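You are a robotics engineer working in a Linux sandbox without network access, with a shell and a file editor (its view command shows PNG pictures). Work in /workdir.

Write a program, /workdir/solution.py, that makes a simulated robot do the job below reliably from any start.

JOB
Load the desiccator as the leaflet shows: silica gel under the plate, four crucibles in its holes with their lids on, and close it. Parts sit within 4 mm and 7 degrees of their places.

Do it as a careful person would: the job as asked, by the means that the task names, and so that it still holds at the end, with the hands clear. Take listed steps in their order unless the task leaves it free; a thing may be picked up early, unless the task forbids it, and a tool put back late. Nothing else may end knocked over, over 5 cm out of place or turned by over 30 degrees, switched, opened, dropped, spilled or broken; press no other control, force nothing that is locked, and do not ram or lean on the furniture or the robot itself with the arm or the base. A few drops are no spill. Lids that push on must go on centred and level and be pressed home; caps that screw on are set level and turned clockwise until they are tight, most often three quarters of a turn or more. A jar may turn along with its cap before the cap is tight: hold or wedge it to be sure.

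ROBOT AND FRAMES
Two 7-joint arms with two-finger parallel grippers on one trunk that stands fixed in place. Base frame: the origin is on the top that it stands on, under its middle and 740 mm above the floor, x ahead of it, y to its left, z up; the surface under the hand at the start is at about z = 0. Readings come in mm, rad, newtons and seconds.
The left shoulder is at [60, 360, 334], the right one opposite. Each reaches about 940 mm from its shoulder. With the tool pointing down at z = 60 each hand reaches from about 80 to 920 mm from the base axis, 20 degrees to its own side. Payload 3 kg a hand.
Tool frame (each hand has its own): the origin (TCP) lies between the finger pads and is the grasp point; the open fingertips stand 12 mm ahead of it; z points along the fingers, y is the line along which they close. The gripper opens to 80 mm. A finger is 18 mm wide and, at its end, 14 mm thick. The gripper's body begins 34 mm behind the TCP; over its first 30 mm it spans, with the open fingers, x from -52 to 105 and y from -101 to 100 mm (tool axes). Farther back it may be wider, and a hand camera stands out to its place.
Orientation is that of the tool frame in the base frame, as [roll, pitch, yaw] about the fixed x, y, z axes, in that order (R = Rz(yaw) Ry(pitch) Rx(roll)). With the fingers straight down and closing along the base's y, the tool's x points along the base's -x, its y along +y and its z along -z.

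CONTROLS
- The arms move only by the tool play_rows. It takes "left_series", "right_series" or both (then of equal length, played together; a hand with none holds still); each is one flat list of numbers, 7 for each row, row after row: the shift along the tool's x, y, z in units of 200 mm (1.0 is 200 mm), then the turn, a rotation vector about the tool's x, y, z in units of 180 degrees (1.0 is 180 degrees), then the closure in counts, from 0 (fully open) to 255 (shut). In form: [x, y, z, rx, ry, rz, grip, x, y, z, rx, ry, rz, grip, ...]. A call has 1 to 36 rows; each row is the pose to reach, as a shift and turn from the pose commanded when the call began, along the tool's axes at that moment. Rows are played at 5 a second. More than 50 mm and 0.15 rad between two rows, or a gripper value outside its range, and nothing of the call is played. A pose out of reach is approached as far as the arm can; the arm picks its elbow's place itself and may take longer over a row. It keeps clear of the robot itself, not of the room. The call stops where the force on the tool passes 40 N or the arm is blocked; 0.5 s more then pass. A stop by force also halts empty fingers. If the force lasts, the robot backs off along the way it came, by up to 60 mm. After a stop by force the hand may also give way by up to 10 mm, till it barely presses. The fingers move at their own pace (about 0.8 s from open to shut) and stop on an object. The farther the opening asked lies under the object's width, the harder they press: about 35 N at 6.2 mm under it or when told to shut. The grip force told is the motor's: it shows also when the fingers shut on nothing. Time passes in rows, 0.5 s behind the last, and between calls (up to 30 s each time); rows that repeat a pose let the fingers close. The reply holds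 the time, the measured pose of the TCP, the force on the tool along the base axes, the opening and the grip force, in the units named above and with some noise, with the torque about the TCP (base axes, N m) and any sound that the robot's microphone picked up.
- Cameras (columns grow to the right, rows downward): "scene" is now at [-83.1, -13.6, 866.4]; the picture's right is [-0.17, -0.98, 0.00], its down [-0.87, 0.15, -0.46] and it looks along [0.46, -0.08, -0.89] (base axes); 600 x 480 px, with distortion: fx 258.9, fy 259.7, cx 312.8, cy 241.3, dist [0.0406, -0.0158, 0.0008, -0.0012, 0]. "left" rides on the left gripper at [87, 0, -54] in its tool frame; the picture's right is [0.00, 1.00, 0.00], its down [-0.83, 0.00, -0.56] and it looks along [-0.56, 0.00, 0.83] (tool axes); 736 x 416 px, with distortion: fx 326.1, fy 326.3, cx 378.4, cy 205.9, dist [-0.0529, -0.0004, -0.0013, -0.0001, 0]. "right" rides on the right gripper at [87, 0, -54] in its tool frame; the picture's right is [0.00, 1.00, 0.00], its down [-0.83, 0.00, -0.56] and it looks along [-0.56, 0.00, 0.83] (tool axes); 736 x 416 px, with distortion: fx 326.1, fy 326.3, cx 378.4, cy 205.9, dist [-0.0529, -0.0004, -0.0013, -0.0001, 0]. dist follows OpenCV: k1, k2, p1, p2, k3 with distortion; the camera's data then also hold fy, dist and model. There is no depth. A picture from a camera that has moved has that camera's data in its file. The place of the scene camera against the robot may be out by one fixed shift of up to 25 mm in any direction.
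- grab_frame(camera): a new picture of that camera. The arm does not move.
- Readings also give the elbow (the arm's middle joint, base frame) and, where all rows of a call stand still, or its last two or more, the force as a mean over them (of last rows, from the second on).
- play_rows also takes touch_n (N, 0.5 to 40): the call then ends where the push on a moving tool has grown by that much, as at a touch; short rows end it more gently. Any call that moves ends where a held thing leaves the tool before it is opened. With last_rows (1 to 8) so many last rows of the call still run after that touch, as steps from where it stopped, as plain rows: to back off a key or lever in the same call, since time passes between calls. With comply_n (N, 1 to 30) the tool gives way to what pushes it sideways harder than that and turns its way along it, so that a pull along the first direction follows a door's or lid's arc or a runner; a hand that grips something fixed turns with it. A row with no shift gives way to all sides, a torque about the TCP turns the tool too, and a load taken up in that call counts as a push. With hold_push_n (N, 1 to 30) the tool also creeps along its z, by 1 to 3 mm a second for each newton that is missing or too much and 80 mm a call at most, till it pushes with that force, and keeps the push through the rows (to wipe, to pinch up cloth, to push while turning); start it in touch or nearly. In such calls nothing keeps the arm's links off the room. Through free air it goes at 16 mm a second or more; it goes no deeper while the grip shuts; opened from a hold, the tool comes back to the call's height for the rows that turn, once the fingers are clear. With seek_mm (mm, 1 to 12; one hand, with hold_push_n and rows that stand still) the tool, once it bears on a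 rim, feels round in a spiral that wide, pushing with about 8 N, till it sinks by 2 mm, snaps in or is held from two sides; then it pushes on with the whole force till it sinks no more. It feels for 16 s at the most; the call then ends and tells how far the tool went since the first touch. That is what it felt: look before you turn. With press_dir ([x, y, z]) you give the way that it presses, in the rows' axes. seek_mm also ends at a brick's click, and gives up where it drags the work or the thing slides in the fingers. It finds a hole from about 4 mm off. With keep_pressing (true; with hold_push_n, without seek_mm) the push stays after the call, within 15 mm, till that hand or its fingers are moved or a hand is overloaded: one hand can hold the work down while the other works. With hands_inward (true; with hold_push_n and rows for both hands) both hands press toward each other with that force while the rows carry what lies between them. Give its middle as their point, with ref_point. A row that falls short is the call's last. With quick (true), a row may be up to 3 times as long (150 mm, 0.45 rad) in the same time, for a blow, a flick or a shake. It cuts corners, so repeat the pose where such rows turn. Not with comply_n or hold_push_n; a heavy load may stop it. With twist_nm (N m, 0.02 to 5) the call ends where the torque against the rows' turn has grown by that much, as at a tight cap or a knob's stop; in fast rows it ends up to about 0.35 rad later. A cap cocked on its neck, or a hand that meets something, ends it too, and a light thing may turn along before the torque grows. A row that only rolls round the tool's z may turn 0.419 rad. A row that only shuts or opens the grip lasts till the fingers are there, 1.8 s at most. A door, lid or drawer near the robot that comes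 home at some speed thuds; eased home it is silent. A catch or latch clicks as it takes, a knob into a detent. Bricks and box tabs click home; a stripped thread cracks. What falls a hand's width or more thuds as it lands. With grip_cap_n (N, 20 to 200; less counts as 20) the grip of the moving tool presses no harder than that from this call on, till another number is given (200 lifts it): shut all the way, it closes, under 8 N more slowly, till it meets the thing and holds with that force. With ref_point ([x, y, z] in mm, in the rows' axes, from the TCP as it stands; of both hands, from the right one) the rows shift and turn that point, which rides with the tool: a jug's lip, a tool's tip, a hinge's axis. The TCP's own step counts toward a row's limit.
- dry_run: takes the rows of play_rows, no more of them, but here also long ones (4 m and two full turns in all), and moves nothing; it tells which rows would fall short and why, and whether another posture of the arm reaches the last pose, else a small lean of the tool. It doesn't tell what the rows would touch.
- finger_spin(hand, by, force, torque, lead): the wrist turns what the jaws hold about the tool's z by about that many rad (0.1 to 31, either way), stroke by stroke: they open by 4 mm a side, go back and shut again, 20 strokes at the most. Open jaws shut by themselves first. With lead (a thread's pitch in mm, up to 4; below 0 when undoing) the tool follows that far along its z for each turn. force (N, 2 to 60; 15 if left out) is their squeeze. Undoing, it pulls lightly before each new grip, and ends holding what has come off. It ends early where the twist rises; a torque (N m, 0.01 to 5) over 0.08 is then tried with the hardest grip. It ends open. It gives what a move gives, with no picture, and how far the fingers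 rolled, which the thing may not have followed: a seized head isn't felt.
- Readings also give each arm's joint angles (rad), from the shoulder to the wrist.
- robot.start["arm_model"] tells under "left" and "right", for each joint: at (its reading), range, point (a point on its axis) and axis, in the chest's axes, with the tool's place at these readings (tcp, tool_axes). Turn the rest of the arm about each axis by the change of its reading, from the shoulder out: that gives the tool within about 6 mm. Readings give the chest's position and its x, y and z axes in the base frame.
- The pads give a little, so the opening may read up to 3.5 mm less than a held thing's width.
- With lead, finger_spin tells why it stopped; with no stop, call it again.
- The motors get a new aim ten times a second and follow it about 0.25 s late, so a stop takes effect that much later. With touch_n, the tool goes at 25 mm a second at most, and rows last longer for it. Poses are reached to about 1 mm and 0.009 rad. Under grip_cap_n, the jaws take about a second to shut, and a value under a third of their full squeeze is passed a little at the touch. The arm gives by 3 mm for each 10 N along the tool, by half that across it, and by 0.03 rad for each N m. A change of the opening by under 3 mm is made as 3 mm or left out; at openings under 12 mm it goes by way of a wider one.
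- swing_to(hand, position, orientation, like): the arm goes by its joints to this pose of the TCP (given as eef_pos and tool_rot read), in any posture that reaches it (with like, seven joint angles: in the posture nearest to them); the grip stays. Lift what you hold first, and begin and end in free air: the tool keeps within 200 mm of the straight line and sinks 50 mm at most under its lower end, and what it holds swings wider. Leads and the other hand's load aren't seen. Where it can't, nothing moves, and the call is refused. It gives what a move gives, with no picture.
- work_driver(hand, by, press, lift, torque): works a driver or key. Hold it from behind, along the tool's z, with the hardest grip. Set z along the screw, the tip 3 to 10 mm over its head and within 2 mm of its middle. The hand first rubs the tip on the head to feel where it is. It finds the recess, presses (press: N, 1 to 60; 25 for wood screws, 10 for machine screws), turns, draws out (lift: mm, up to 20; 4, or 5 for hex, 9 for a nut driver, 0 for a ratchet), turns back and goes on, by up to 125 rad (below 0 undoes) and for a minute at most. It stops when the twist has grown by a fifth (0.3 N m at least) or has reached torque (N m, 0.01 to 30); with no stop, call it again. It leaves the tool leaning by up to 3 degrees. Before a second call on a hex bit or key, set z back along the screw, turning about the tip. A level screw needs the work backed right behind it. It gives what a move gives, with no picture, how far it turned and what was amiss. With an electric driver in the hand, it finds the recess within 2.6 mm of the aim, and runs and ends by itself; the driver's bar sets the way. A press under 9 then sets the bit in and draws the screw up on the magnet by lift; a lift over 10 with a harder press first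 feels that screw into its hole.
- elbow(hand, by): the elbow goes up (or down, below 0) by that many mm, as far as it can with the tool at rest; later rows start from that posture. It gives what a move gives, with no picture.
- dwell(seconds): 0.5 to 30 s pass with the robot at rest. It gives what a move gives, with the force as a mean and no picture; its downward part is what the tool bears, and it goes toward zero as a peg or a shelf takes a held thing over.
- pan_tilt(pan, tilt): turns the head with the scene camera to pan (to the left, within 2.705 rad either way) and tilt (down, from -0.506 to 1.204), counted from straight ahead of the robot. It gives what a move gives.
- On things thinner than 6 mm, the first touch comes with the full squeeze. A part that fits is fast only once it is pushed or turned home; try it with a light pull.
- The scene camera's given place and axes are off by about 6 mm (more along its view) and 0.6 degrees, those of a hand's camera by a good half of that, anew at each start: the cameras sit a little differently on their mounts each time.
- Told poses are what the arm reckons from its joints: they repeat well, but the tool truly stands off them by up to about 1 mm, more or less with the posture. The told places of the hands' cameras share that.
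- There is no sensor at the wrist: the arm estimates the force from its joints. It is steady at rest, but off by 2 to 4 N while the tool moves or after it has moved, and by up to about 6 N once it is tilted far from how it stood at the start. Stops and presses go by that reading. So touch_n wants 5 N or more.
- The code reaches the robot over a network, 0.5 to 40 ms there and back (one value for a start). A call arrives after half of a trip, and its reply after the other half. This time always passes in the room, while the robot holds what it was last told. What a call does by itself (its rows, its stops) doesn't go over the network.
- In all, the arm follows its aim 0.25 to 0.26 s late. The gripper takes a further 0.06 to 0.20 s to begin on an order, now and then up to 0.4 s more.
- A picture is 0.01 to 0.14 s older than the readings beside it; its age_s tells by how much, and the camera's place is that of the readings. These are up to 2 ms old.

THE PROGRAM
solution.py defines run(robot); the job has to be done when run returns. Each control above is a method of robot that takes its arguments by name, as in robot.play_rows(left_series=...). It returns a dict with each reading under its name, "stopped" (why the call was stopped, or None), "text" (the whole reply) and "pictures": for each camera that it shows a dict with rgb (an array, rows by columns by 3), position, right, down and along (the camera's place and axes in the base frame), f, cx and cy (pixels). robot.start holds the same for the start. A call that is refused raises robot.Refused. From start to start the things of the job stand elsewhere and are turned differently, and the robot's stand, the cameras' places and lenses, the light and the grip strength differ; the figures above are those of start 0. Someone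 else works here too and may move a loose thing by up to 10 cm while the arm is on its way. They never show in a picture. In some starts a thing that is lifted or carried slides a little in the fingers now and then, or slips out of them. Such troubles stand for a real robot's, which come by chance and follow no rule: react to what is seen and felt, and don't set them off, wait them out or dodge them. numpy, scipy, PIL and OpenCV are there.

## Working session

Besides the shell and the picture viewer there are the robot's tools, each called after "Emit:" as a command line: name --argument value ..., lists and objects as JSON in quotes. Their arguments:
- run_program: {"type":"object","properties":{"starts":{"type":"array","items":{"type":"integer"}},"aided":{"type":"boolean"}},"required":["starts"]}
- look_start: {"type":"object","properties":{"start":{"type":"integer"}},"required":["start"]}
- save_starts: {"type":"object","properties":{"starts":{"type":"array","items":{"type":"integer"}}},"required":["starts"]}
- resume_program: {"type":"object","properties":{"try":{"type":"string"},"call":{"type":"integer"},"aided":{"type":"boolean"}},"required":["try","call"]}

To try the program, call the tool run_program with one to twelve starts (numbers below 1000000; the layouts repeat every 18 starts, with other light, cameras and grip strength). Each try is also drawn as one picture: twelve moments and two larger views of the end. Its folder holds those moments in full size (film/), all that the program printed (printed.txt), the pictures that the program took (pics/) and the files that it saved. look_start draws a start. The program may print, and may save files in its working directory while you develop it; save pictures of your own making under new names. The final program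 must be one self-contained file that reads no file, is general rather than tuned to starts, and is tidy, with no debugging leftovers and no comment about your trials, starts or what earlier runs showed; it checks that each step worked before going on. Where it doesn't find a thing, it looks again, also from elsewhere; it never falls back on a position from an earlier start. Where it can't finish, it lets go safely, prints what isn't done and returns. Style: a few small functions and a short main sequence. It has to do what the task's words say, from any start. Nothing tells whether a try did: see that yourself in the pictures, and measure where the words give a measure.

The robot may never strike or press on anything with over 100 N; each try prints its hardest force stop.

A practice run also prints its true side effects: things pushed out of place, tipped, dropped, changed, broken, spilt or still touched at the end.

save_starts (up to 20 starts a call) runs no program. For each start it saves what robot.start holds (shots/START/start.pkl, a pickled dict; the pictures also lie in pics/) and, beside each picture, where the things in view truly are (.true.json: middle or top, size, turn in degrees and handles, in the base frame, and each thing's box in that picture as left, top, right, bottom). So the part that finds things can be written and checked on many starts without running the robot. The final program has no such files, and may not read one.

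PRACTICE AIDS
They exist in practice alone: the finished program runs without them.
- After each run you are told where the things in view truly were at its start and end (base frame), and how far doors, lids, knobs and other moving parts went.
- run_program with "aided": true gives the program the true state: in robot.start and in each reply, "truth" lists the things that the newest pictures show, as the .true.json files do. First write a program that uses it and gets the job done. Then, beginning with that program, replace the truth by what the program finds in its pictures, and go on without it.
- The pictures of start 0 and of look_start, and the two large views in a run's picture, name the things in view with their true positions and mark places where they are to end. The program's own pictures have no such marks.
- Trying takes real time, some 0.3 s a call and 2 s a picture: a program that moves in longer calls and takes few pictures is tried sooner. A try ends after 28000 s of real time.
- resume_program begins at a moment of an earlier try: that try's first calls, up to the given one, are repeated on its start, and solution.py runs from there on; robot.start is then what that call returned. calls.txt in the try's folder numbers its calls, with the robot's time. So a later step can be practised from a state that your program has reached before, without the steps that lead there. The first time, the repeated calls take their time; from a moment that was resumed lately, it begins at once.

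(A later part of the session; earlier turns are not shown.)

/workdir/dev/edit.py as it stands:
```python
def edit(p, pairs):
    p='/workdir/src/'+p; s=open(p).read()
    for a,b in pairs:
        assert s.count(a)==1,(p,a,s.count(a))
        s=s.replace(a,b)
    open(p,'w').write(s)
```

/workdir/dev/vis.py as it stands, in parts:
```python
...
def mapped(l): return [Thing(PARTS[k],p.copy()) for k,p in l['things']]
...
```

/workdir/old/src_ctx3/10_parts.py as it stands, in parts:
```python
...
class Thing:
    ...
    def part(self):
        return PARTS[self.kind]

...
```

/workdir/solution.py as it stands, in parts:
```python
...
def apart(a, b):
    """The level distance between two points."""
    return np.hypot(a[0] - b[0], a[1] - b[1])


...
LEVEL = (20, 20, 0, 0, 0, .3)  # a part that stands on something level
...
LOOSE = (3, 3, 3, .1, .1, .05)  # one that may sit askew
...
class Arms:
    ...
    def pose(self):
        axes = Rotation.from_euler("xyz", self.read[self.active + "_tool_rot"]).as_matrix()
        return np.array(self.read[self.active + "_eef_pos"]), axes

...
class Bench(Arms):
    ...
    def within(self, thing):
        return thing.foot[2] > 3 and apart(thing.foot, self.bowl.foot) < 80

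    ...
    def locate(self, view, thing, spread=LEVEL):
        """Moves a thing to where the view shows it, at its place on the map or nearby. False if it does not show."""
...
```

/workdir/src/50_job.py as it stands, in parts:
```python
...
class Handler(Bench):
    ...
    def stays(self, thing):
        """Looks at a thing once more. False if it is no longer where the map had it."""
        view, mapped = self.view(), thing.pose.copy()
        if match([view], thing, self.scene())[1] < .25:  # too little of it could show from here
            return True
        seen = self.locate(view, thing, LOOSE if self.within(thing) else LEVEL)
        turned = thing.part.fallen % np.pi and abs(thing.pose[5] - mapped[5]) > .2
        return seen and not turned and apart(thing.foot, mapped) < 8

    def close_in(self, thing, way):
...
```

```bash
cd /workdir && cat src/20_kin.py src/30_arms.py; cat dev/trace.py dev/probe_wheel.py dev/check_pics.py dev/events.py
```

```text
# ---------------------------------------------------------------- arm geometry

MIRROR = {"left": np.array([1., -1., 1.]), "right": np.ones(3)}  # the left arm mirrors the right one
SHOULDER = np.array([60., -360., 334.])
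UPPER_ARM, FOREARM, WRIST = np.array([[82.5, 0, 316], [-82.5, 0, 384], [-88, 0, 207]])
JOINT_RANGE = np.array([[-2.862, -1.727, -2.862, .105, -2.862, -.575, -3.647],
                        [2.862, 1.727, 2.862, 3.036, 2.862, 2.4, 2.076]])
LINK_BALLS = [np.array(balls, float) for balls in (  # x, y, z, radius in the frame of each joint
    [(0, -15, -110, 58), (0, -45, -55, 58), (0, -72, 0, 58), (0, -20, 0, 58)],
    [(0, 25, 0, 58), (0, 72, 0, 58), (0, 45, 55, 58), (0, 15, 110, 58), (0, 0, 165, 58)],
    [(0, 0, 220, 58), (40, 25, 270, 58), (82, 54, 316, 58)],
    [(0, -54, 0, 58), (-40, -25, 48, 58), (-82, 0, 95, 58)],
    [(0, 0, -235, 58), (0, 20, -185, 55), (0, 65, -130, 38), (0, 85, -70, 38), (0, 78, 0, 54)],
    [(0, 0, 0, 54), (-44, 0, -25, 50), (-88, 0, -36, 48), (-88, 0, 20, 48)],
    [(0, 0, -130, 46), (0, -62, -124, 28), (-36, 0, -76, 22), (92, 0, -62, 19), (55, 0, -80, 14)]
    + [(-43, y, -58, 13) for y in (-12, 12)]
    + [(0, y, -56, 23) for y in range(-81, 82, 27)] + [(0, y, -80, 32) for y in range(-72, 73, 48)])]
INNER, MIDDLE = 10, 17  # the balls before INNER are the shoulder's; those from MIDDLE on the wrist's and the hand's
FEET = np.array([(0, 0, 52, 80), (40, 0, 26, 110), (0, 0, 32, 110)]  # x, y, radius, top
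                + [(x, s * 360, r, top) for s in (1, -1) for x, r, top in ((60, 62, 200), (0, 75, 110))])
KEEP_OUT = np.array([(60, s * 360, r, top) for s in (1, -1) for r, top in ((101, 140), (85, 160))])  # the robot's own
MAST = np.array([(-.23 * h, 0, 110 + h, 28) for h in range(0, 720, 40)])


def pointing(yaw, lean=0.):
    """Tool axes with the fingers down, the camera looking toward yaw and the fingers leaning that way."""
    return turn("z", float(yaw)) @ turn("y", np.pi - lean)


def frames(hand, q):
    """Origin and axes of each joint's frame for the postures q; the last one is the tool."""
    mirror, origin, axes, out = MIRROR[hand], np.broadcast_to(SHOULDER, q.shape[:-1] + (3,)), np.eye(3), []
    for joint, link in enumerate([0 * UP, 0 * UP, UPPER_ARM, FOREARM, 0 * UP, WRIST, 0 * UP]):
        axes = axes @ turn("zy"[joint % 2], q[..., joint])
        out.append((origin * mirror, mirror[:, None] * axes * mirror))
        origin = origin + axes @ link
    return out


def postures(hand, position, axes, count=90):
    """The postures that give a tool pose, solved in closed form for a fan of last-joint angles."""
    mirror, q7 = MIRROR[hand], np.tile(np.linspace(*JOINT_RANGE[:, 6], count), 4)
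    wrist_sign, shoulder_sign = np.repeat([[1, -1, 1, -1], [1, 1, -1, -1]], count, axis=1)
    sixth = (mirror[:, None] * axes * mirror) @ turn("z", -q7)
    reach = position * mirror - SHOULDER - sixth @ WRIST
    a, b = np.linalg.norm([UPPER_ARM, FOREARM], axis=1)
    with np.errstate(invalid="ignore"):
        q4 = np.arccos(UPPER_ARM @ FOREARM / (a * b)) + np.arccos(((reach ** 2).sum(1) - a * a - b * b) / (2 * a * b))
        v, u = turn("y", -q4) @ UPPER_ARM + FOREARM, np.einsum("nji,nj->ni", sixth, reach)
        q6 = np.arctan2(-u[:, 0], u[:, 2]) + wrist_sign * np.arccos(v[:, 2] / np.hypot(u[:, 0], u[:, 2]))
    w = np.einsum("nij,nj->ni", turn("y", q6), u) * np.sign(v[:, :1])
    q5 = -np.arctan2(w[:, 1], w[:, 0])
    third = sixth @ turn("y", -q6) @ turn("z", -q5) @ turn("y", -q4)
    side = third * shoulder_sign[:, None, None]
    q = np.c_[np.arctan2(side[:, 1, 2], side[:, 0, 2]), shoulder_sign * np.arccos(third[:, 2, 2].clip(-1, 1)),
              np.arctan2(side[:, 2, 1], -side[:, 2, 0]), q4, q5, (q6 + 2) % (2 * np.pi) - 2, q7]
    return q[(joint_room(q) > .04) & (q[:, 5] > .12)]  # a wrist bent backward cannot be swung back under load


def joint_room(q):
    return np.minimum(q - JOINT_RANGE[0], JOINT_RANGE[1] - q).min(-1)


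def arm_balls(hand, q, extra=()):
    """Centres and radii of the balls that fill the arm, and of extra ones that ride on the tool."""
    links = [balls * [*MIRROR[hand], 1] for balls in LINK_BALLS]
    links[-1] = np.vstack([links[-1], *extra])
    centres = [origin[..., None, :] + balls[:, :3] @ np.swapaxes(axes, -1, -2)
               for (origin, axes), balls in zip(frames(hand, q), links)]
    return np.concatenate(centres, -2), np.concatenate(links)[:, 3]


def finger_balls(opening):
    return np.array([(0, s * (opening / 2 + out), z, r) for s in (1, -1) for out, z, r in ((7, 2, 10), (14, -22, 13))])


def post_gaps(points, posts):
    """Distance of each point from the nearest of some upright cylinders."""
    aside = cdist(points[:, :2], posts[:, :2]) - posts[:, 2]
    above = points[:, 2:] - posts[:, 3]
    return np.where((aside > 0) & (above > 0), np.hypot(aside, above), np.maximum(aside, above)).min(1)


def self_gaps(centres, radii, other_arm):
    """For each posture, the least distance of the arm from itself, the robot's fixed parts and the other arm."""
    points, shape = centres.reshape(-1, 3), centres.shape[:2]
    fixed = np.vstack([MAST, other_arm])
    gaps = (cdist(points, fixed[:, :3]) - fixed[:, 3]).min(1).reshape(shape) - radii
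    feet = np.minimum(post_gaps(points, FEET).reshape(shape) - radii,
                      6 + 3 * (post_gaps(points, KEEP_OUT).reshape(shape) - radii))
    own = np.linalg.norm(centres[:, MIDDLE:, None] - centres[:, None, :INNER], axis=-1)
    own -= radii[MIDDLE:, None] + radii[:INNER]
    return np.minimum.reduce([gaps.min(1), feet[:, INNER:].min(1), own.min((1, 2))])


# ---------------------------------------------------------------- moving among the things

CRUISE = 120.  # height above the bench at which a hand and its load travel
REST = np.array([.8, -.3, -.8, 1.9, .2, 1.3, 0])
YAWS = np.radians(np.arange(-180, 180, 15))


@dataclass(eq=False)
class Way:
    """Tool axes and the straight run of points that the tool is to follow with them."""
    axes: np.ndarray
    points: np.ndarray
    cost: float = 0.
    note: object = None


class Arms:
    """Both arms, with a map of what they must keep clear of."""

    def __init__(self, robot):
        self.robot, self.read = robot, dict(robot.start)
        self.things, self.leaflet = [], None
        self.grip = dict.fromkeys(HANDS, 0)
        self.active = None  # the hand that is at work; the other one rests
        self.held = None  # what it holds, posed in the tool's frame
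        self.random = np.random.default_rng(0)

    def call(self, control, **arguments):
        reply = getattr(self.robot, control)(**arguments)
        self.read.update(reply)
        if self.held and ("left the tool" in str(reply["stopped"]) or self.opening < self.held.part.width - 6):
            self.held = None
            raise Setback("a part slipped out of the fingers")
        return reply

    @property
    def opening(self):
        return self.read[self.active + "_grip_width"]

    def pose(self):
        axes = Rotation.from_euler("xyz", self.read[self.active + "_tool_rot"]).as_matrix()
        return np.array(self.read[self.active + "_eef_pos"]), axes

    def joints(self, hand):
        return np.array(self.read[hand + "_joint angles"])

    def rows(self, points, axes, step):
        """The rows that lead from the present pose through the points, in steps of at most that length."""
        here, now = self.pose()
        swing = Rotation.from_matrix(now.T @ axes).as_rotvec()
        path = [here]
        for point in np.reshape(points, (-1, 3)):
            count = int(max(np.linalg.norm(point - path[-1]) / step, np.linalg.norm(swing) / .1)) + 1
            path += list(np.linspace(path[-1], point, count + 1)[1:])
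        shares = np.linspace(0, 1, len(path))[1:, None]
        rows = np.c_[(path[1:] - here) @ now / 200, shares * swing / np.pi, 0 * shares + self.grip[self.active]]
        return {self.active + "_series": rows.ravel().tolist()}

    def move(self, points, axes, step=25., **options):
        """A straight move. False if it ended at a touch that it was to feel for."""
        stopped = self.call("play_rows", **self.rows(points, axes, step), **options)["stopped"]
        if stopped and "touch_n" not in options:
            raise Setback("the hand met something in its way")
        return not stopped

    def set_grip(self, opening, **options):
        self.grip[self.active] = grip = int(round(255 * (1 - np.clip(opening, 0, 80) / 80)))
        self.call("play_rows", **{self.active + "_series": 2 * [0, 0, 0, 0, 0, 0, grip]}, **options)

    def extra_balls(self, hand, opening):
        """Balls that fill the fingers and what they hold, in the tool's frame."""
        if not self.held or hand != self.active:
            return finger_balls(opening)
        rim = ring(max(self.held.part.radius - 22, 0), 10, count=8)[:, :3]
        return np.vstack([finger_balls(opening), np.c_[self.held.foot + rim @ self.held.axes.T, np.full(8, 22)]])

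    def room_gaps(self, points, skip=()):
        """Distance of each point from the things on the bench, the leaflet, and the shelf and wall behind it."""
        posts = [(*t.foot[:2], t.part.radius, t.foot[2] + t.part.height) for t in self.things if t not in skip]
        gaps = np.minimum(points[:, 0] + 350, 850 - abs(points[:, 1]))
        if posts:
            gaps = np.minimum(gaps, post_gaps(points, np.array(posts)))
        return np.minimum(gaps, card_gaps(points, self.leaflet) - 5) if self.leaflet else gaps

    def gaps(self, hand, q, opening, skip=(), floor=None):
        """The clearance of each posture. Without a floor, the fingers and their load may come down to the bench."""
        other = HANDS[hand == "left"]
        other_arm = arm_balls(other, REST if other == self.active else self.joints(other), [finger_balls(80)])
        extra = self.extra_balls(hand, opening)
        centres, radii = arm_balls(hand, q, [extra])
        room = self.room_gaps(centres[:, INNER:].reshape(-1, 3), skip).reshape(len(q), -1) - radii[INNER:]
        low = centres[..., 2] - radii
        low = low[:, :-len(extra)] + 10 if floor is None else low - floor
        return np.minimum.reduce([self_gaps(centres, radii, np.column_stack(other_arm)), room.min(1), low.min(1)])

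    def best_posture(self, hand, way, opening, skip):
        """The cost and the first posture of the arm's best run along a way, or None."""
        chain = postures(hand, way.points[0], way.axes)[:, None]
        for point in way.points[1:]:
            q = postures(hand, point, way.axes)
            if not len(q) or not len(chain):
                return None
            jumps = cdist(chain[:, -1], q)
            chain = np.concatenate([chain, q[jumps.argmin(1), None]], 1)[jumps.min(1) < .55]
        chain = chain[frames(hand, chain)[3][0][..., 2].min(1) > 380]
        if not len(chain):
            return None
        gap = self.gaps(hand, chain.reshape(-1, 7), opening, skip).reshape(len(chain), -1).min(1)
        first = chain[:, 0]
        cost = (np.maximum(35 - gap, 0) ** 2 / 100 + 50 * np.maximum(.35 - joint_room(chain).min(1), 0) ** 2
                + abs(first) @ [0, 0, .3, 0, .4, 0, 0] + .15 * np.linalg.norm(first - self.joints(hand), axis=1))
        cost[gap < 6] = np.inf
        return (cost.min() + .6 * (hand != self.active), first[cost.argmin()]) if cost.min() < np.inf else None

    def ranked(self, hands, ways, opening, skip):
        """Yields cost, hand, way and posture, the cheapest first. hands maps each hand to a cost of using it."""
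        waiting = sorted(((way.cost + extra, hand, way) for way in ways for hand, extra in hands.items()),
                         key=lambda entry: -entry[0])
        ready = []
        while waiting or ready:
            if ready and (not waiting or ready[-1][0] <= waiting[-1][0] + 1.5):
                yield ready.pop()
                continue
            cost, hand, way = waiting.pop()
            best = self.best_posture(hand, way, opening, skip)
            if best:
                ready = sorted(ready + [(cost + best[0], hand, way, best[1])], key=lambda entry: -entry[0])

    def cost(self, hands, ways, opening, skip):
        return next(self.ranked(hands, ways, opening, skip), [np.inf])[0]

    def route(self, goal, tilt):
        """Postures that lead to the goal by straight joint moves, clear of everything and with the load upright."""
        hand, start, opening = self.active, self.joints(self.active), self.opening
        ends = np.array([start, goal])
        centres, radii = arm_balls(hand, ends, [self.extra_balls(hand, opening)])
        margin = min(25., self.gaps(hand, ends, opening, floor=-np.inf).min() - 4)
        floor = min(CRUISE, (centres[..., 2] - radii).min()) - 15 - margin
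        ups = frames(hand, ends)[-1][1][:, 2]
        tilt += np.arccos(min(ups[0] @ ups[1], 1))

        def clear(q):
            level = not self.held or frames(hand, q)[-1][1][:, 2] @ ups[0] > np.cos(tilt)
            return level & (self.gaps(hand, q, opening, floor=floor) > margin)

        def passable(a, b):
            return clear(np.linspace(a, b, int(abs(a - b).max() / .04) + 3)[1:-1]).all()

        if passable(start, goal):
            return [goal]
        nodes = []
        for _ in range(100):
            near, axes = frames(hand, ends[self.random.integers(2)])[-1]
            point = near * [.8, .8, 0] + [80, 0, 0] + self.random.uniform([-150, -150, 150], [150, 150, 420])
            q = postures(hand, point, turn("z", self.random.uniform(-np.pi, np.pi)) @ axes, 40)
            nodes += list(self.random.permutation(q)[:3])
        nodes = np.vstack([ends, np.array(nodes)[clear(np.array(nodes))]])
        lengths, checked = cdist(nodes, nodes) + .4, set()
        for _ in range(250):
            previous = dijkstra(lengths, indices=1, return_predecessors=True)[1]
            if previous[0] < 0:
                break
            path = [0]
            while path[-1] != 1:
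                path.append(previous[path[-1]])
            for a, b in zip(path, path[1:]):
                if (a, b) not in checked and not passable(nodes[a], nodes[b]):
                    lengths[a, b] = lengths[b, a] = np.inf
                    break
                checked.add((a, b))
            else:
                return list(nodes[path[1:]])
        return None

    def hop(self, goal):
        """A straight joint move, made in halves where it is long or the robot refuses it. False if it fails."""
        start, (position, axes) = self.joints(self.active), frames(self.active, goal)[-1]
        length = abs(goal - start).max()
        if length < 1.3:
            with suppress(self.robot.Refused):
                return not self.call("swing_to", hand=self.active, position=position.tolist(), like=goal.tolist(),
                                     orientation=Rotation.from_matrix(axes).as_euler("xyz").tolist())["stopped"]
        return length > .25 and self.hop((start + goal) / 2) and self.hop(goal)

    def swing(self, goal):
        """Takes the arm to a posture. False if there is no way."""
        path = next(filter(None, (self.route(goal, tilt) for tilt in (.2, .6, 1.2))), None)
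        return bool(path) and all(map(self.hop, path))

    def park(self):
        if self.active and not self.swing(REST):
            raise Setback(f"the {self.active} arm finds no way to its rest")
        self.active = None

    def reach(self, hands, ways, opening, skip=()):
        """Brings a hand to the first point of the best way that it can follow. Gives that way."""
        for _, (_, hand, way, q) in zip(range(12), self.ranked(hands, ways, opening, skip)):
            if hand != self.active:
                self.park()
                self.active = hand
            if self.swing(q) and "fall short" not in self.robot.dry_run(**self.rows(way.points, way.axes, 45))["text"]:
                return way
        raise Setback("no arm gets there")




# ======== development tracing
import time as _time, pickle as _pickle, traceback as _tb
_KIND={'glass desiccator':'bowl','silica gel tin':'tin','porcelain plate':'plate','crucible':'crucible','crucible lid':'lid','desiccator lid':'cover'}
_run = run
def _name(t): return t.kind + ('/%.0f' % np.degrees(t.part.fallen) if t.part.fallen else '')
def run(robot):
    np.set_printoptions(precision=1, suppress=True, linewidth=200)
    out = open('out.txt', 'w'); LOG = []; stack = []; state = {}; spent = {}; t0 = _time.time()
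    def P(*a): print(*a, file=out, flush=True)
    grab = robot.grab_frame
    class Robot:
        def __getattr__(self, k):
            f = getattr(robot, k)
            if k not in ('play_rows', 'swing_to', 'dry_run'): return f
            def g(**a):
                t = _time.time()
                try: return f(**a)
                finally: spent[k] = spent.get(k, 0) + _time.time() - t; state['n'] = state.get('n', 0) + 1
            return g
        def grab_frame(self, camera):
            t = _time.time(); r = grab(camera=camera); spent['pic'] = spent.get('pic', 0) + _time.time() - t; state['n'] = state.get('n', 0) + 1; A = state['A']
            state['truth'] = r.get('truth', [])
            LOG.append(dict(tag='/'.join(stack), hand=camera, pic={k: v for k, v in r['pictures'][camera].items() if k != 'rgb'}, truth=state['truth'],
                read={k: v for k, v in A.read.items() if k not in ('pictures', 'truth', 'arm_model')}, mounts={h: m.copy() for h, m in A.mounts.items()},
                things=[(_name(t), t.pose.copy()) for t in A.things], leaflet=A.leaflet and A.leaflet.pose.copy(), held=A.held and (_name(A.held), A.held.pose.copy())))
            return r
    def true(thing):
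        c = [t for t in state.get('truth', []) if _KIND.get(t['name']) == thing.kind]
        mid = thing.foot + thing.axes[:, 2] * thing.part.height / 2
        return min(c, key=lambda t: np.linalg.norm(t['centre'] - mid)) if c else None
    def err(thing):
        t = true(thing); return t and (thing.foot + thing.axes[:, 2] * thing.part.height / 2 - t['centre'], t['tilt'])
    def wrap(name, after=None):
        f = getattr(Loader, name)
        def g(A, *a, **k):
            state['A'] = A; stack.append(name + ''.join(':' + x.kind for x in a if isinstance(x, Thing)))
            try: r = f(A, *a, **k)
            except (Setback, Jolt, robot.Refused) as e:
                if not getattr(e, 'told', 0): e.told = 1; P('!!', type(e).__name__, str(e)[:150], '/'.join(stack), A.active and A.pose()[0], 't%.0f' % A.read['clock'], 'pic', len(LOG) - 1, 'call', state.get('n'))
                raise
            finally: stack.pop()
            if after: after(A, r, *a, **k)
            return r
        setattr(Loader, name, g)
    def called(A, r, control, **k):
        if r['stopped'] and 'as was asked' not in r['stopped']: P('!! STOP', control, r['stopped'][:400], '/'.join(stack), A.pose()[0], 't%.0f' % r['clock'])
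    def surveyed(A, r, *a):
        P('survey t%.0f' % A.read['clock'], len(A.things), 'pic', len(LOG) - 1, 'call', state['n'], ' '.join('%s(%d,%d)%s' % (t.kind[:2], *t.foot[:2], ' FALLEN%.0f yaw %.0f' % tuple(np.degrees([t.part.fallen, t.pose[5]])) if t.part.fallen else '') for t in A.things if t.part.fallen), [(t['name'], t['centre'], t['tilt'], t['yaw']) for t in {t['name'] + str(t['centre']): t for l in LOG[-6:] for t in l['truth'] if t['tilt'] > 10 and t['name'] in _KIND}.values()])
    def sat(A, r, thing, step):
        t, h = true(thing), true(A.seat(step)[1]); seat = A.seat(step)[0]
        tr = t and h and (np.array(t['centre']) - h['centre'] - (seat - A.seat(step)[1].foot))[:2]
        bad = t and h and (np.linalg.norm(tr) > 3.6 or t['tilt'] > 6)
        if state.get('sat') != id(thing) and id(thing) in state.setdefault('seen', set()) and r and not bad: return
        state.setdefault('seen', set()).add(id(thing)); state['sat'] = id(thing); state.setdefault('keep', []).append(thing)
        P('!! BAD' if bad and r else '  ' if r else '!! no', 'sits', step, thing.kind, thing.foot - seat, 'tilt %.0f' % np.degrees(thing.tilt), 'true', tr, t and t['tilt'], 'pic', len(LOG) - 1)
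    def lowered(A, r, foot, axes, *a):
        P('  ' if r else '!! miss', 'lower', A.held.kind, 'dz %.1f' % (A.pose()[0][2] + A.hang(A.pose()[1])[2] - foot[2]), 'touch' if A.read['stopped'] else '', 'held', A.held.foot, np.degrees(A.held.axes[:2, 2]), state.get('helderr'))
    def felt(A, r, view):
        e = err(A.held.moved(*A.pose())); b = err(A.bowl)
        state['helderr'] = e and b and ((e[0] - b[0]) @ A.pose()[1], e[1])
    def closed(A, r, thing, way):
        if not r: P('!! close_in', thing.kind, thing.foot, A.read['stopped'] and 'touch', 'pic', len(LOG) - 1)
    def picked(A, r, thing, *a, **k):
        P('pick', _name(thing), thing.foot, A.active[0], 'lean %.0f' % np.degrees(-np.arcsin(A.held.axes[0, 2])), 'w%.1f' % A.opening, 't%.0f' % A.read['clock'])
    hooks = dict(call=called, survey=surveyed, sits=sat, lower=lowered, feel_held=felt, close_in=closed, pick=picked,
                 calibrate=lambda A, r, v: P('mounts', *[np.r_[m[:3], np.degrees(m[3:])] for m in A.mounts.values()]),
                 slide_bowl=lambda A, r, g: P('!! slid', g.kind, g.foot, A.bowl.foot, err(A.bowl)), make_room=lambda A, r, t: P('!! made room', t.kind, t.foot), centre=lambda A, r, t: P('!! centred', t.foot - A.bowl.foot))
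    for name in ('call survey sits lower feel_held close_in pick calibrate centre put_in set_aside fetch reach take_out clear_ways get_ready look_in slide_bowl make_room').split():
        if hasattr(Loader, name): wrap(name, hooks.get(name))
    try: _run(Robot())
    except Exception: P('CRASH', _tb.format_exc()); raise
    finally:
        _pickle.dump(LOG, open('log.pkl', 'wb')); A = state['A']
        P('END placed', len(A.placed), 't%.0f' % A.read['clock'], 'real %.0f cpu %.0f' % (_time.time() - t0, _time.process_time()), {k: round(v) for k, v in spent.items()}, 'pics', len(LOG))


# ======== development only: the tin is first stood on its rim right against something
_fetch = Loader.fetch
def _leaned_pick(A, lean):
    keep = dict(LEANS); LEANS.clear(); LEANS[lean] = 0
    try: A.pick(A.loose('tin')[0], BOTH)
    finally: LEANS.clear(); LEANS.update(keep)
def _tip_first(A, part, step):
    if hasattr(A, 'tipped'): return _fetch(A, part, step)
    A.tipped = True
    random = np.random.default_rng(int(abs(A.robot.start['left_eef_pos'][0]) * 10))
    _leaned_pick(A, 27)
    held = A.held
    spots = np.array([(x, y, 0.) for x in range(200, 640, 40) for y in range(-400, 401, 40)])
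    room = np.minimum(A.room_gaps(spots + 20 * UP), post_gaps(spots, KEEP_OUT) - 40)
    ways = []
    for yaw in YAWS[::2]:
        axes = pointing(yaw, np.radians(-56))
        middle = held.moved(0, axes); middle = middle.foot + 12 * middle.axes[:, 2]
        ways += [Way(axes, spots[i] - middle + np.outer([130, 80, 32], UP), max(120 - room[i], 0) / 10 + np.linalg.norm(spots[i] - [400, 0, 0]) / 70) for i in np.flatnonzero(room > 60)]
    way = A.reach({A.active: 0}, ways, 72)
    A.move(way.points[1:], way.axes, step=10); A.held = None; A.set_grip(75); A.withdraw()
    A.survey()
    tin = A.loose('tin')[0]
    if tin.part is not FALLEN[0][0]: raise Setback('probe: not on its rim')
    tin.part = WHEEL; A.pick(tin, BOTH)
    kind, ways = WHERE[random.integers(len(WHERE))], []
    hosts = [t for t in A.things if t.kind == kind]
    skew = np.radians(random.uniform(-20, 20))
    for host, yaw, lean, side in product(hosts, YAWS, (0, 15, -15, -30), (1, -1)):
        axes = pointing(yaw + skew, np.radians(lean))
        spot = host.foot + side * dict(bowl=113, plate=99, cover=122, crucible=53)[kind] * np.array([np.cos(yaw), np.sin(yaw), 0])
        if A.room_gaps(spot[None] + 10 * UP, [host])[0] > 35:
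            end = spot - A.hang(axes)
            ways.append(Way(axes, end - np.outer([120, 60, 2], axes[:, 2]), random.uniform(0, 4), (spot, host)))
    keep = A.extra_balls; A.extra_balls = lambda hand, opening: finger_balls(opening)
    try: way = next(w for _, _, w, _ in A.ranked({A.active: 0}, ways, 36, []))
    finally: A.extra_balls = keep
    A.reach({A.active: 0}, [replace(way, points=way.points[:1])], 36)
    A.move(way.points[1:], way.axes, step=8, touch_n=8); A.held = None; A.set_grip(36); A.withdraw()
    raise Setback('injected at the ' + kind)
Loader.fetch = _tip_first
"""Measures the tin and shows the load in the pictures of unaided runs."""
import sys,json,os; sys.path.insert(0,'/workdir/dev')
from vis import *
FAR=np.array([[0,0,5000.,1]])
def views(d,mounts):
    out=[]
    for f in sorted(glob.glob(d+'/pics/*.png'),key=lambda f:int(os.path.basename(f).split('_')[0])):
        if os.path.basename(f).startswith('000'): continue
        p={k:(np.array(v) if isinstance(v,list) else v) for k,v in json.load(open(f[:-4]+'.json')).items()}
        p['rgb']=cv2.imread(f)[...,::-1].copy(); h=f[:-4].split('_')[-1]
        v=View(p,mounts[h],FAR); v.file=os.path.basename(f)
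        cam=np.array([p['right'],p['down'],p['along']]).T@np.array([[0,1,0],[-.83,0,-.56],[-.56,0,.83]])
        v.tcp=p['position']-cam@[87,0,-54]; out.append(v)
    return out
tins,loads,labels=[],[],[]
for d in runs(*sys.argv[1:]):
    mounts={h:np.zeros(6) for h in HANDS}; V=views(d,mounts)
    bowl=upright('bowl',[*V[6].tcp[:2],0])
    fit(V[6:7],bowl,LEVEL,[],(12,5,2))
    C=[v for v in V[6:12]]
    fit(C,bowl,LEVEL,[],(12,5,2,1),[(m,MOUNT) for m in mounts.values()]+[(v.sway,SWAY) for v in C])
    last=None; over=[]
    for v in V[12:]:
        if abs(v.tcp[2]-235)>6 or apart(v.tcp,bowl.foot)>55: continue
        over.append(v); b=upright('bowl',[*v.tcp[:2],0]); fit([v],b,LEVEL,[],(9,4,2,1))
        t=upright('tin',b.foot+6*UP)
        if v.shows_gel(t,[]):
            fit([v],t,LEVEL,[b],(9,4,2,1)); last=(v,b,t)
    v,b,t=last
    print(d[14:],'tin',v.file,(t.foot-b.foot)[:2].round(1),'%.1f mm'%apart(t.foot,b.foot),'match',np.round(match([v],t,[b]),2),'pictures',len(V))
    tins.append(cv2.resize(draw(v,[t,b],[b],1,around(v,b.foot+60*UP,150)),(240,200))); labels.append(d.split('start')[1])
    w=over[-3]; loads.append(cv2.resize(draw(w,[],[],1,around(w,b.foot+70*UP,150)),(240,200)))
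sheet(tins+loads,6,labels=labels*2)
import sys,json,os,glob,numpy as np
for d in sorted(sum((glob.glob('/workdir/runs/%s_start*'%p) for p in sys.argv[1:]),[])):
    P=[]
    for f in sorted(glob.glob(d+'/pics/*.json'),key=lambda f:int(os.path.basename(f).split('_')[0])):
        if os.path.basename(f).startswith('000'): continue
        p=json.load(open(f)); cam=np.array([p['right'],p['down'],p['along']]).T@np.array([[0,1,0],[-.83,0,-.56],[-.56,0,.83]])
        P.append((os.path.basename(f)[:-5],p['position']-cam@[87,0,-54]))
    again=[n for n,t in P[12:] if t[2]>380]
    if again: print(d[14:],'surveyed again',again[0],len(again),'before:',[(n,t.round()) for n,t in P if int(n.split('_')[0])<int(again[0].split('_')[0])][-1])
```

```bash
cd /workdir && for s in 5006 5009 5016; do echo == $s; cut -c1-230 runs/057_start$s/out.txt | head -60; done; cat dev/probe_wheel0.py
```

```text
== 5006
mounts [-2.  -0.  -0.9  0.2 -0.2 -0.2] [ 2.9 -2.   0.1 -0.1  0.4  0.1]
survey t60 12 pic 11 call 50  []
pick tin [484.5  74.    0. ] l lean 27 w56.2 t85
survey t125 12 pic 19 call 92 ti(324,-279) FALLEN90 yaw 150 [('silica gel tin', [325.0, -278.0, 29.0], 90, 58.0)]
!! close_in tin [ 328.7 -270.9    0. ] None pic 20
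!! close_in tin [ 328.7 -270.9    0. ] None pic 21
!! close_in tin [ 328.7 -270.9    0. ] None pic 22
pick tin/90 [ 326.7 -273.9    0. ] l lean 0 w22.8 t179
!! Setback injected at the cover fetch [523.4  42.2 193.9] t191 pic 24 call 132
survey t218 12 pic 30 call 158 ti(541,56) FALLEN90 yaw 122 [('silica gel tin', [543.0, 56.0, 28.0], 90, 32.0)]
!! made room tin [541.8  56.8   0. ]
!! made room tin [541.8  56.8   0. ]
!! made room tin [541.8  56.8   0. ]
!! made room tin [541.8  56.8   0. ]
!! made room tin [541.8  56.8   0. ]
!! made room tin [541.8  56.8   0. ]
!! made room tin [541.8  56.8   0. ]
!! made room tin [541.8  56.8   0. ]
!! Setback no hand can take a tin to its place fetch [542.1  57.  171. ] t253 pic 38 call 183
survey t279 12 pic 44 call 208 ti(541,56) FALLEN90 yaw 122 [('silica gel tin', [543.0, 56.0, 28.0], 90, 32.0)]
!! made room tin [541.6  56.5   0. ]
!! made room tin [541.6  56.5   0. ]
!! made room tin [541.6  56.5   0. ]
!! made room tin [541.6  56.5   0. ]
!! made room tin [541.6  56.5   0. ]
!! made room tin [541.6  56.5   0. ]
!! made room tin [541.6  56.5   0. ]
!! made room tin [541.6  56.5   0. ]
!! Setback no hand can take a tin to its place fetch [541.5  56.4 170.5] t323 pic 52 call 238
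survey t349 12 pic 58 call 263 ti(542,56) FALLEN90 yaw 122 [('silica gel tin', [543.0, 56.0, 28.0], 90, 32.0)]
!! made room tin [542.3  56.9   0. ]
!! made room tin [542.3  56.9   0. ]
!! made room tin [542.3  56.9   0. ]
!! made room tin [542.3  56.9   0. ]
!! made room tin [542.3  56.9   0. ]
!! made room tin [542.3  56.9   0. ]
!! made room tin [542.3  56.9   0. ]
!! made room tin [542.3  56.9   0. ]
!! Setback no hand can take a tin to its place fetch [542.8  56.6 171. ] t393 pic 66 call 293
survey t482 12 pic 80 call 359 ti(541,56) FALLEN90 yaw 122 [('silica gel tin', [543.0, 56.0, 28.0], 90, 32.0)]
!! made room tin [541.3  56.6   0. ]
!! close_in tin [541.3  56.6   0. ] None pic 82
!! close_in tin [541.3  56.6   0. ] None pic 83
!! close_in tin [541.3  56.6   0. ] None pic 84
!! close_in tin [541.3  56.6   0. ] None pic 85
!! close_in tin [541.3  56.6   0. ] None pic 86
!! Setback the tin could not be grasped fetch/pick:tin [488.9  24.5 154.6] t543 pic 86 call 392
END placed 0 t546 real 829 cpu 165 {'play_rows': 42, 'swing_to': 282, 'dry_run': 9, 'pic': 62} pics 87
== 5009
mounts [ 0.4 -1.1  8.7 -0.1 -0.   0.2] [ 1.5 -1.1  0.5 -0.4 -0.1  0.2]
survey t71 12 pic 11 call 53  []
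pick tin [176.3 139.2   0. ] r lean 27 w56.9 t102
survey t144 12 pic 19 call 99 ti(370,398) FALLEN90 yaw 301 [('silica gel tin', [369.0, 400.0, 29.0], 90, -150.0)]
!! close_in tin [362.1 394.5   0. ] None pic 20
!! close_in tin [366.  396.7   0. ] None pic 22
!! close_in tin [353.8 390.5   0. ] None pic 23
!! close_in tin [365.9 396.7   0. ] None pic 24
pick tin/90 [370.4 399.1   0. ] l lean 0 w22.8 t209
!! Setback injected at the bowl fetch [439.2  47.6 191.1] t226 pic 26 call 148
survey t252 12 pic 32 call 173 ti(433,26) FALLEN90 yaw -22 [('silica gel tin', [431.0, 23.0, 29.0], 90, 64.0)]
!! made room tin [433.4  26.4   0. ]
pick tin/90 [435.5  33.5   0. ] r lean -30 w22.8 t283
   lower tin dz -0.6  held [-20.6   1.4  42.1] [28.1 -1.5] (array([-3.6,  1.1, -6.3]), 90)
survey t323 12 pic 42 call 220 ti(339,435) FALLEN90 yaw 213 [('silica gel tin', [337.0, 439.0, 29.0], 90, 120.0)]
pick tin/90 [339.2 435.8   0. ] l lean 27 w56.6 t351
   lower tin dz 1.1  held [13.7  0.1 28.6] [-26.4   0.1] (array([-0.7,  1.1,  0.3]), 7)
survey t396 12 pic 51 call 266  []
pick tin [479.2 360.2   0. ] l lean -0 w56.4 t425
!! Setback a part slipped out of the fingers put_in/reach/call [482.1 191.9 174.4] t428 pic 53 call 282
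survey t453 12 pic 59 call 307 ti(546,186) FALLEN180 yaw 9 [('silica gel tin', [547.0, 187.0, 12.0], 180, 162.0)]
!! close_in tin [548.9 186.4   0. ] None pic 62
!! close_in tin [548.8 186.3   0. ] None pic 64
!! close_in tin [548.8 186.3   0. ] None pic 65
!! close_in tin [549.1 186.6   0. ] None pic 67
!! close_in tin [549.1 186.6   0. ] None pic 68
!! Setback the tin could not be grasped fetch/pick:tin [581.2 184.1 132.9] t516 pic 68 call 348
survey t545 12 pic 74 call 375 ti(546,186) FALLEN180 yaw -5 [('silica gel tin', [547.0, 187.0, 12.0], 180, 162.0)]
!! close_in tin [549.  186.6   0. ] None pic 77
!! close_in tin [548.9 186.6   0. ] None pic 79
!! close_in tin [548.9 186.6   0. ] None pic 80
!! close_in tin [549.  186.6   0. ] None pic 82
!! close_in tin [549.  186.6   0. ] None pic 83
!! Setback the tin could not be grasped fetch/pick:tin [581.  186.3 132.3] t617 pic 83 call 423
survey t647 12 pic 89 call 450 ti(546,186) FALLEN180 yaw 13 [('silica gel tin', [547.0, 187.0, 12.0], 180, 162.0)]
!! close_in tin [548.9 186.8   0. ] None pic 92
!! close_in tin [548.9 186.6   0. ] None pic 94
!! close_in tin [548.9 186.6   0. ] None pic 95
!! close_in tin [549.2 186.6   0. ] None pic 97
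!! close_in tin [549.2 186.6   0. ] None pic 98
!! Setback the tin could not be grasped fetch/pick:tin [581.7 187.8 132.8] t717 pic 98 call 497
END placed 0 t722 real 919 cpu 143 {'play_rows': 99, 'swing_to': 351, 'dry_run': 9, 'pic': 64} pics 99
== 5016
mounts [-0.8  2.  -0.7 -0.4  0.3 -0.2] [ 1.1  2.3  0.4 -0.1 -0.3  0.1]
survey t65 12 pic 11 call 51  []
pick tin [ 162.9 -122.5    0. ] l lean 27 w56.3 t92
survey t188 12 pic 27 call 129 ti(323,123) FALLEN90 yaw 60 [('silica gel tin', [323.0, 122.0, 29.0], 90, -30.0)]
!! close_in tin [324.2 120.6   0. ] None pic 29
!! close_in tin [331.3 117.    0. ] None pic 30
pick tin/90 [326.6 119.9   0. ] r lean -0 w22.7 t252
!! Setback injected at the bowl fetch [ 480.6 -145.3  191.9] t264 pic 32 call 164
survey t414 11 pic 52 call 252  [('silica gel tin', [451.0, -143.0, 28.0], 90, -179.0)]
!! Setback the tin does not show in the desiccator sits:tin [ 346.7 -178.8  234.5] t456 pic 55 call 261
survey t604 11 pic 75 call 350  [('silica gel tin', [451.0, -143.0, 28.0], 90, -179.0)]
!! Setback the tin does not show in the desiccator sits:tin [ 347.3 -174.9  235.6] t648 pic 78 call 360
survey t794 11 pic 98 call 449  [('silica gel tin', [451.0, -143.0, 28.0], 90, -179.0)]
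!! Setback the tin does not show in the desiccator sits:tin [ 346.4 -179.5  234.7] t837 pic 101 call 458
survey t984 11 pic 121 call 547  [('silica gel tin', [451.0, -143.0, 28.0], 90, -179.0)]
!! Setback the tin does not show in the desiccator sits:tin [ 345.7 -174.9  235. ] t1028 pic 124 call 557
END placed 0 t1031 real 1693 cpu 709 {'play_rows': 36, 'swing_to': 547, 'dry_run': 12, 'pic': 82} pics 125


# ======== development only: no sliding at the outset, stop after the tin
Loader.clear_ways = lambda self: None
_advance = Loader.advance
def _stop_after_tin(self, step):
    if step: raise Loader_done
    return _advance(self, step)
class Loader_done(BaseException): pass
Loader.advance = _stop_after_tin
_whole = run
def run(robot):
    with suppress(Loader_done): _whole(robot)
```

```bash
cd /workdir && python - <<'E'
import glob,os,cv2,numpy as np
def pics(d): return [f for f in sorted(glob.glob(d+'/pics/*.png'),key=lambda f:int(os.path.basename(f).split('_')[0])) if not os.path.basename(f).startswith('000')]
a=pics('runs/057_start5009'); b=pics('runs/057_start5006'); c=pics('runs/057_start5016')
L=[a[61],a[62],a[65],b[31],b[82],b[84],c[33],c[36],c[40]]
im=[cv2.resize(cv2.imread(f),(613,346)) for f in L]
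cv2.imwrite('/tmp/a.png',np.vstack([np.hstack(im[i:i+3]) for i in (0,3,6)]))
E
```

```text
(no output)
```

View /tmp/a.png

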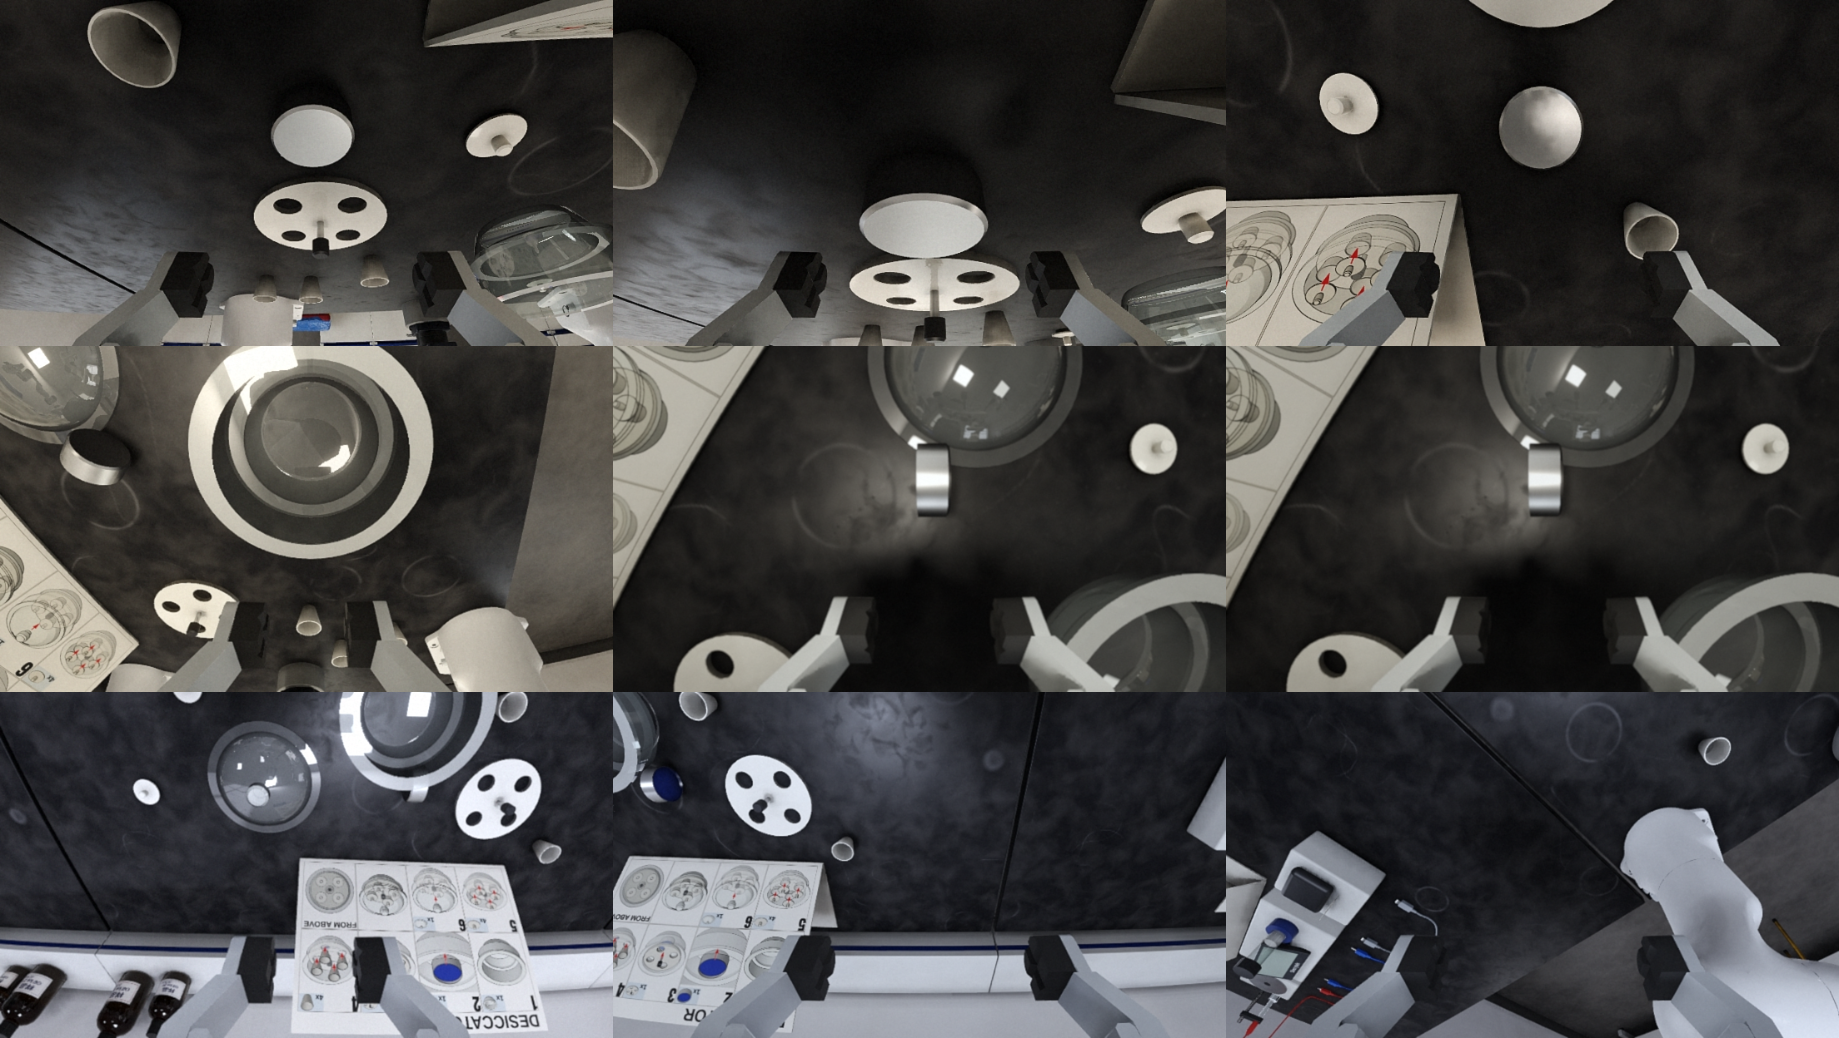

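```bash
cd /workdir && cp -r src old/src_ctx9a && python - <<'E'
import sys; sys.path.insert(0,'dev')
from edit import edit
edit('50_job.py',[('''        seen = self.locate(view, thing, LOOSE if self.within(thing) else LEVEL)
        turned = thing.part.fallen % np.pi and abs(thing.pose[5] - mapped[5]) > .2
        return seen and not turned and apart(thing.foot, mapped) < 8
''','''        if not self.locate(view, thing, LOOSE if self.within(thing) else LEVEL):
            return bool(thing.part.fallen)  # a fallen part shows poorly from close by, so the fingers have to tell
        turned = thing.part.fallen % np.pi and abs(thing.pose[5] - mapped[5]) > .2
        return not turned and apart(thing.foot, mapped) < 8
''')])
E
cat src/*.py dev/probe_wheel0.py dev/trace.py > solution.py; python -c "import solution"; sed -n '128,136p' runs/057_start5006/calls.txt | cut -c1-150; sed -n '278,286p' runs/057_start5009/calls.txt | cut -c1-150; cp solution.py /tmp/probe_build.py
```

```text
128 182.7 s swing_to
129 182.7 s dry_run
130 187.9 s play_rows
131 189.2 s play_rows
132 191.1 s play_rows
133 192.2 s play_rows
134 194.1 s swing_to
135 196.0 s swing_to
136 196.0 s dry_run
278 421.4 s play_rows
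279 423.1 s play_rows
280 424.8 s play_rows
281 426.9 s swing_to
282 428.5 s swing_to
283 429.4 s play_rows
284 431.2 s swing_to
285 431.2 s dry_run
286 431.3 s grab_frame
```

Emit:
resume_program --try "057_start5006" --call 132 --aided true

```text
start 5006: the program ran to its end; ended at 527 s after 239 calls; force stops 0; side effects: none; picture: runs/058_start5006/film.png
truly, at the start (base frame, mm): glass desiccator middle [496.0, -159.0, 46.0], turned -68.0 degrees; silica gel tin middle [484.0, 73.0, 12.0], turned -78.0 degrees; porcelain plate middle [258.0, 101.0, 24.0], turned -169.0 degrees; crucible middle [213.0, -77.0, 19.0], turned 138.0 degrees; crucible lid middle [674.0, -96.0, 12.0], turned 159.0 degrees; crucible middle [123.0, 130.0, 19.0], turned 94.0 degrees; crucible lid middle [803.0, 171.0, 12.0], turned -53.0 degrees; crucible middle [126.0, -206.0, 19.0], turned 123.0 degrees; crucible lid middle [777.0, -197.0, 12.0], turned -26.0 degrees; crucible middle [96.0, -107.0, 19.0], turned -120.0 degrees; crucible lid middle [811.0, -44.0, 12.0], turned 173.0 degrees; desiccator lid middle [653.0, 81.0, 38.0], turned 180.0 degrees; leaflet middle [412.0, 353.0, 133.0], turned -3.0 degrees
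truly, at the end (base frame, mm): glass desiccator middle [496.0, -159.0, 46.0], turned -68.0 degrees; silica gel tin middle [495.0, -159.0, 18.0], turned -18.0 degrees; porcelain plate middle [258.0, 101.0, 24.0], turned -169.0 degrees; crucible middle [213.0, -77.0, 19.0], turned 138.0 degrees; crucible lid middle [674.0, -96.0, 12.0], turned 159.0 degrees; crucible middle [123.0, 130.0, 19.0], turned 94.0 degrees; crucible lid middle [803.0, 171.0, 12.0], turned -53.0 degrees; crucible middle [126.0, -206.0, 19.0], turned 123.0 degrees; crucible middle [96.0, -107.0, 19.0], turned -120.0 degrees; crucible lid middle [811.0, -44.0, 12.0], turned 173.0 degrees; desiccator lid middle [399.0, -400.0, 38.0], turned 44.0 degrees
```

Emit:
resume_program --try "057_start5009" --call 283 --aided true

```text
start 5009: the program ran to its end; ended at 757 s after 221 calls; force stops 0; side effects: none; picture: runs/059_start5009/film.png
truly, at the start (base frame, mm): glass desiccator middle [349.0, -54.0, 46.0], turned 83.0 degrees; silica gel tin middle [177.0, 140.0, 12.0], turned 71.0 degrees; porcelain plate middle [407.0, 196.0, 24.0], turned 85.0 degrees; crucible middle [206.0, 232.0, 19.0], turned -29.0 degrees; crucible lid middle [521.0, 47.0, 12.0], turned -5.0 degrees; crucible middle [283.0, 132.0, 19.0], turned -6.0 degrees; crucible lid middle [136.0, 6.0, 12.0], turned -77.0 degrees; crucible middle [628.0, 264.0, 19.0], turned 28.0 degrees; crucible lid middle [419.0, -397.0, 12.0], turned -175.0 degrees; crucible middle [219.0, 306.0, 19.0], turned -19.0 degrees; crucible lid middle [126.0, -190.0, 12.0], turned -108.0 degrees; desiccator lid middle [455.0, -265.0, 38.0], turned 90.0 degrees; leaflet middle [690.0, -95.0, 133.0], turned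 -91.0 degrees
truly, at the end (base frame, mm): glass desiccator middle [349.0, -54.0, 46.0], turned 83.0 degrees; silica gel tin middle [349.0, -54.0, 18.0], turned -26.0 degrees; porcelain plate middle [407.0, 196.0, 24.0], turned 85.0 degrees; crucible middle [206.0, 232.0, 19.0], turned -29.0 degrees; crucible middle [283.0, 132.0, 19.0], turned -6.0 degrees; crucible lid middle [136.0, 6.0, 12.0], turned -77.0 degrees; crucible middle [628.0, 264.0, 19.0], turned 28.0 degrees; crucible lid middle [419.0, -397.0, 12.0], turned -175.0 degrees; crucible middle [219.0, 306.0, 19.0], turned -19.0 degrees; crucible lid middle [126.0, -190.0, 12.0], turned -108.0 degrees; desiccator lid middle [455.0, -265.0, 38.0], turned 90.0 degrees; leaflet middle [690.0, -95.0, 133.0], turned -91.0 degrees
```

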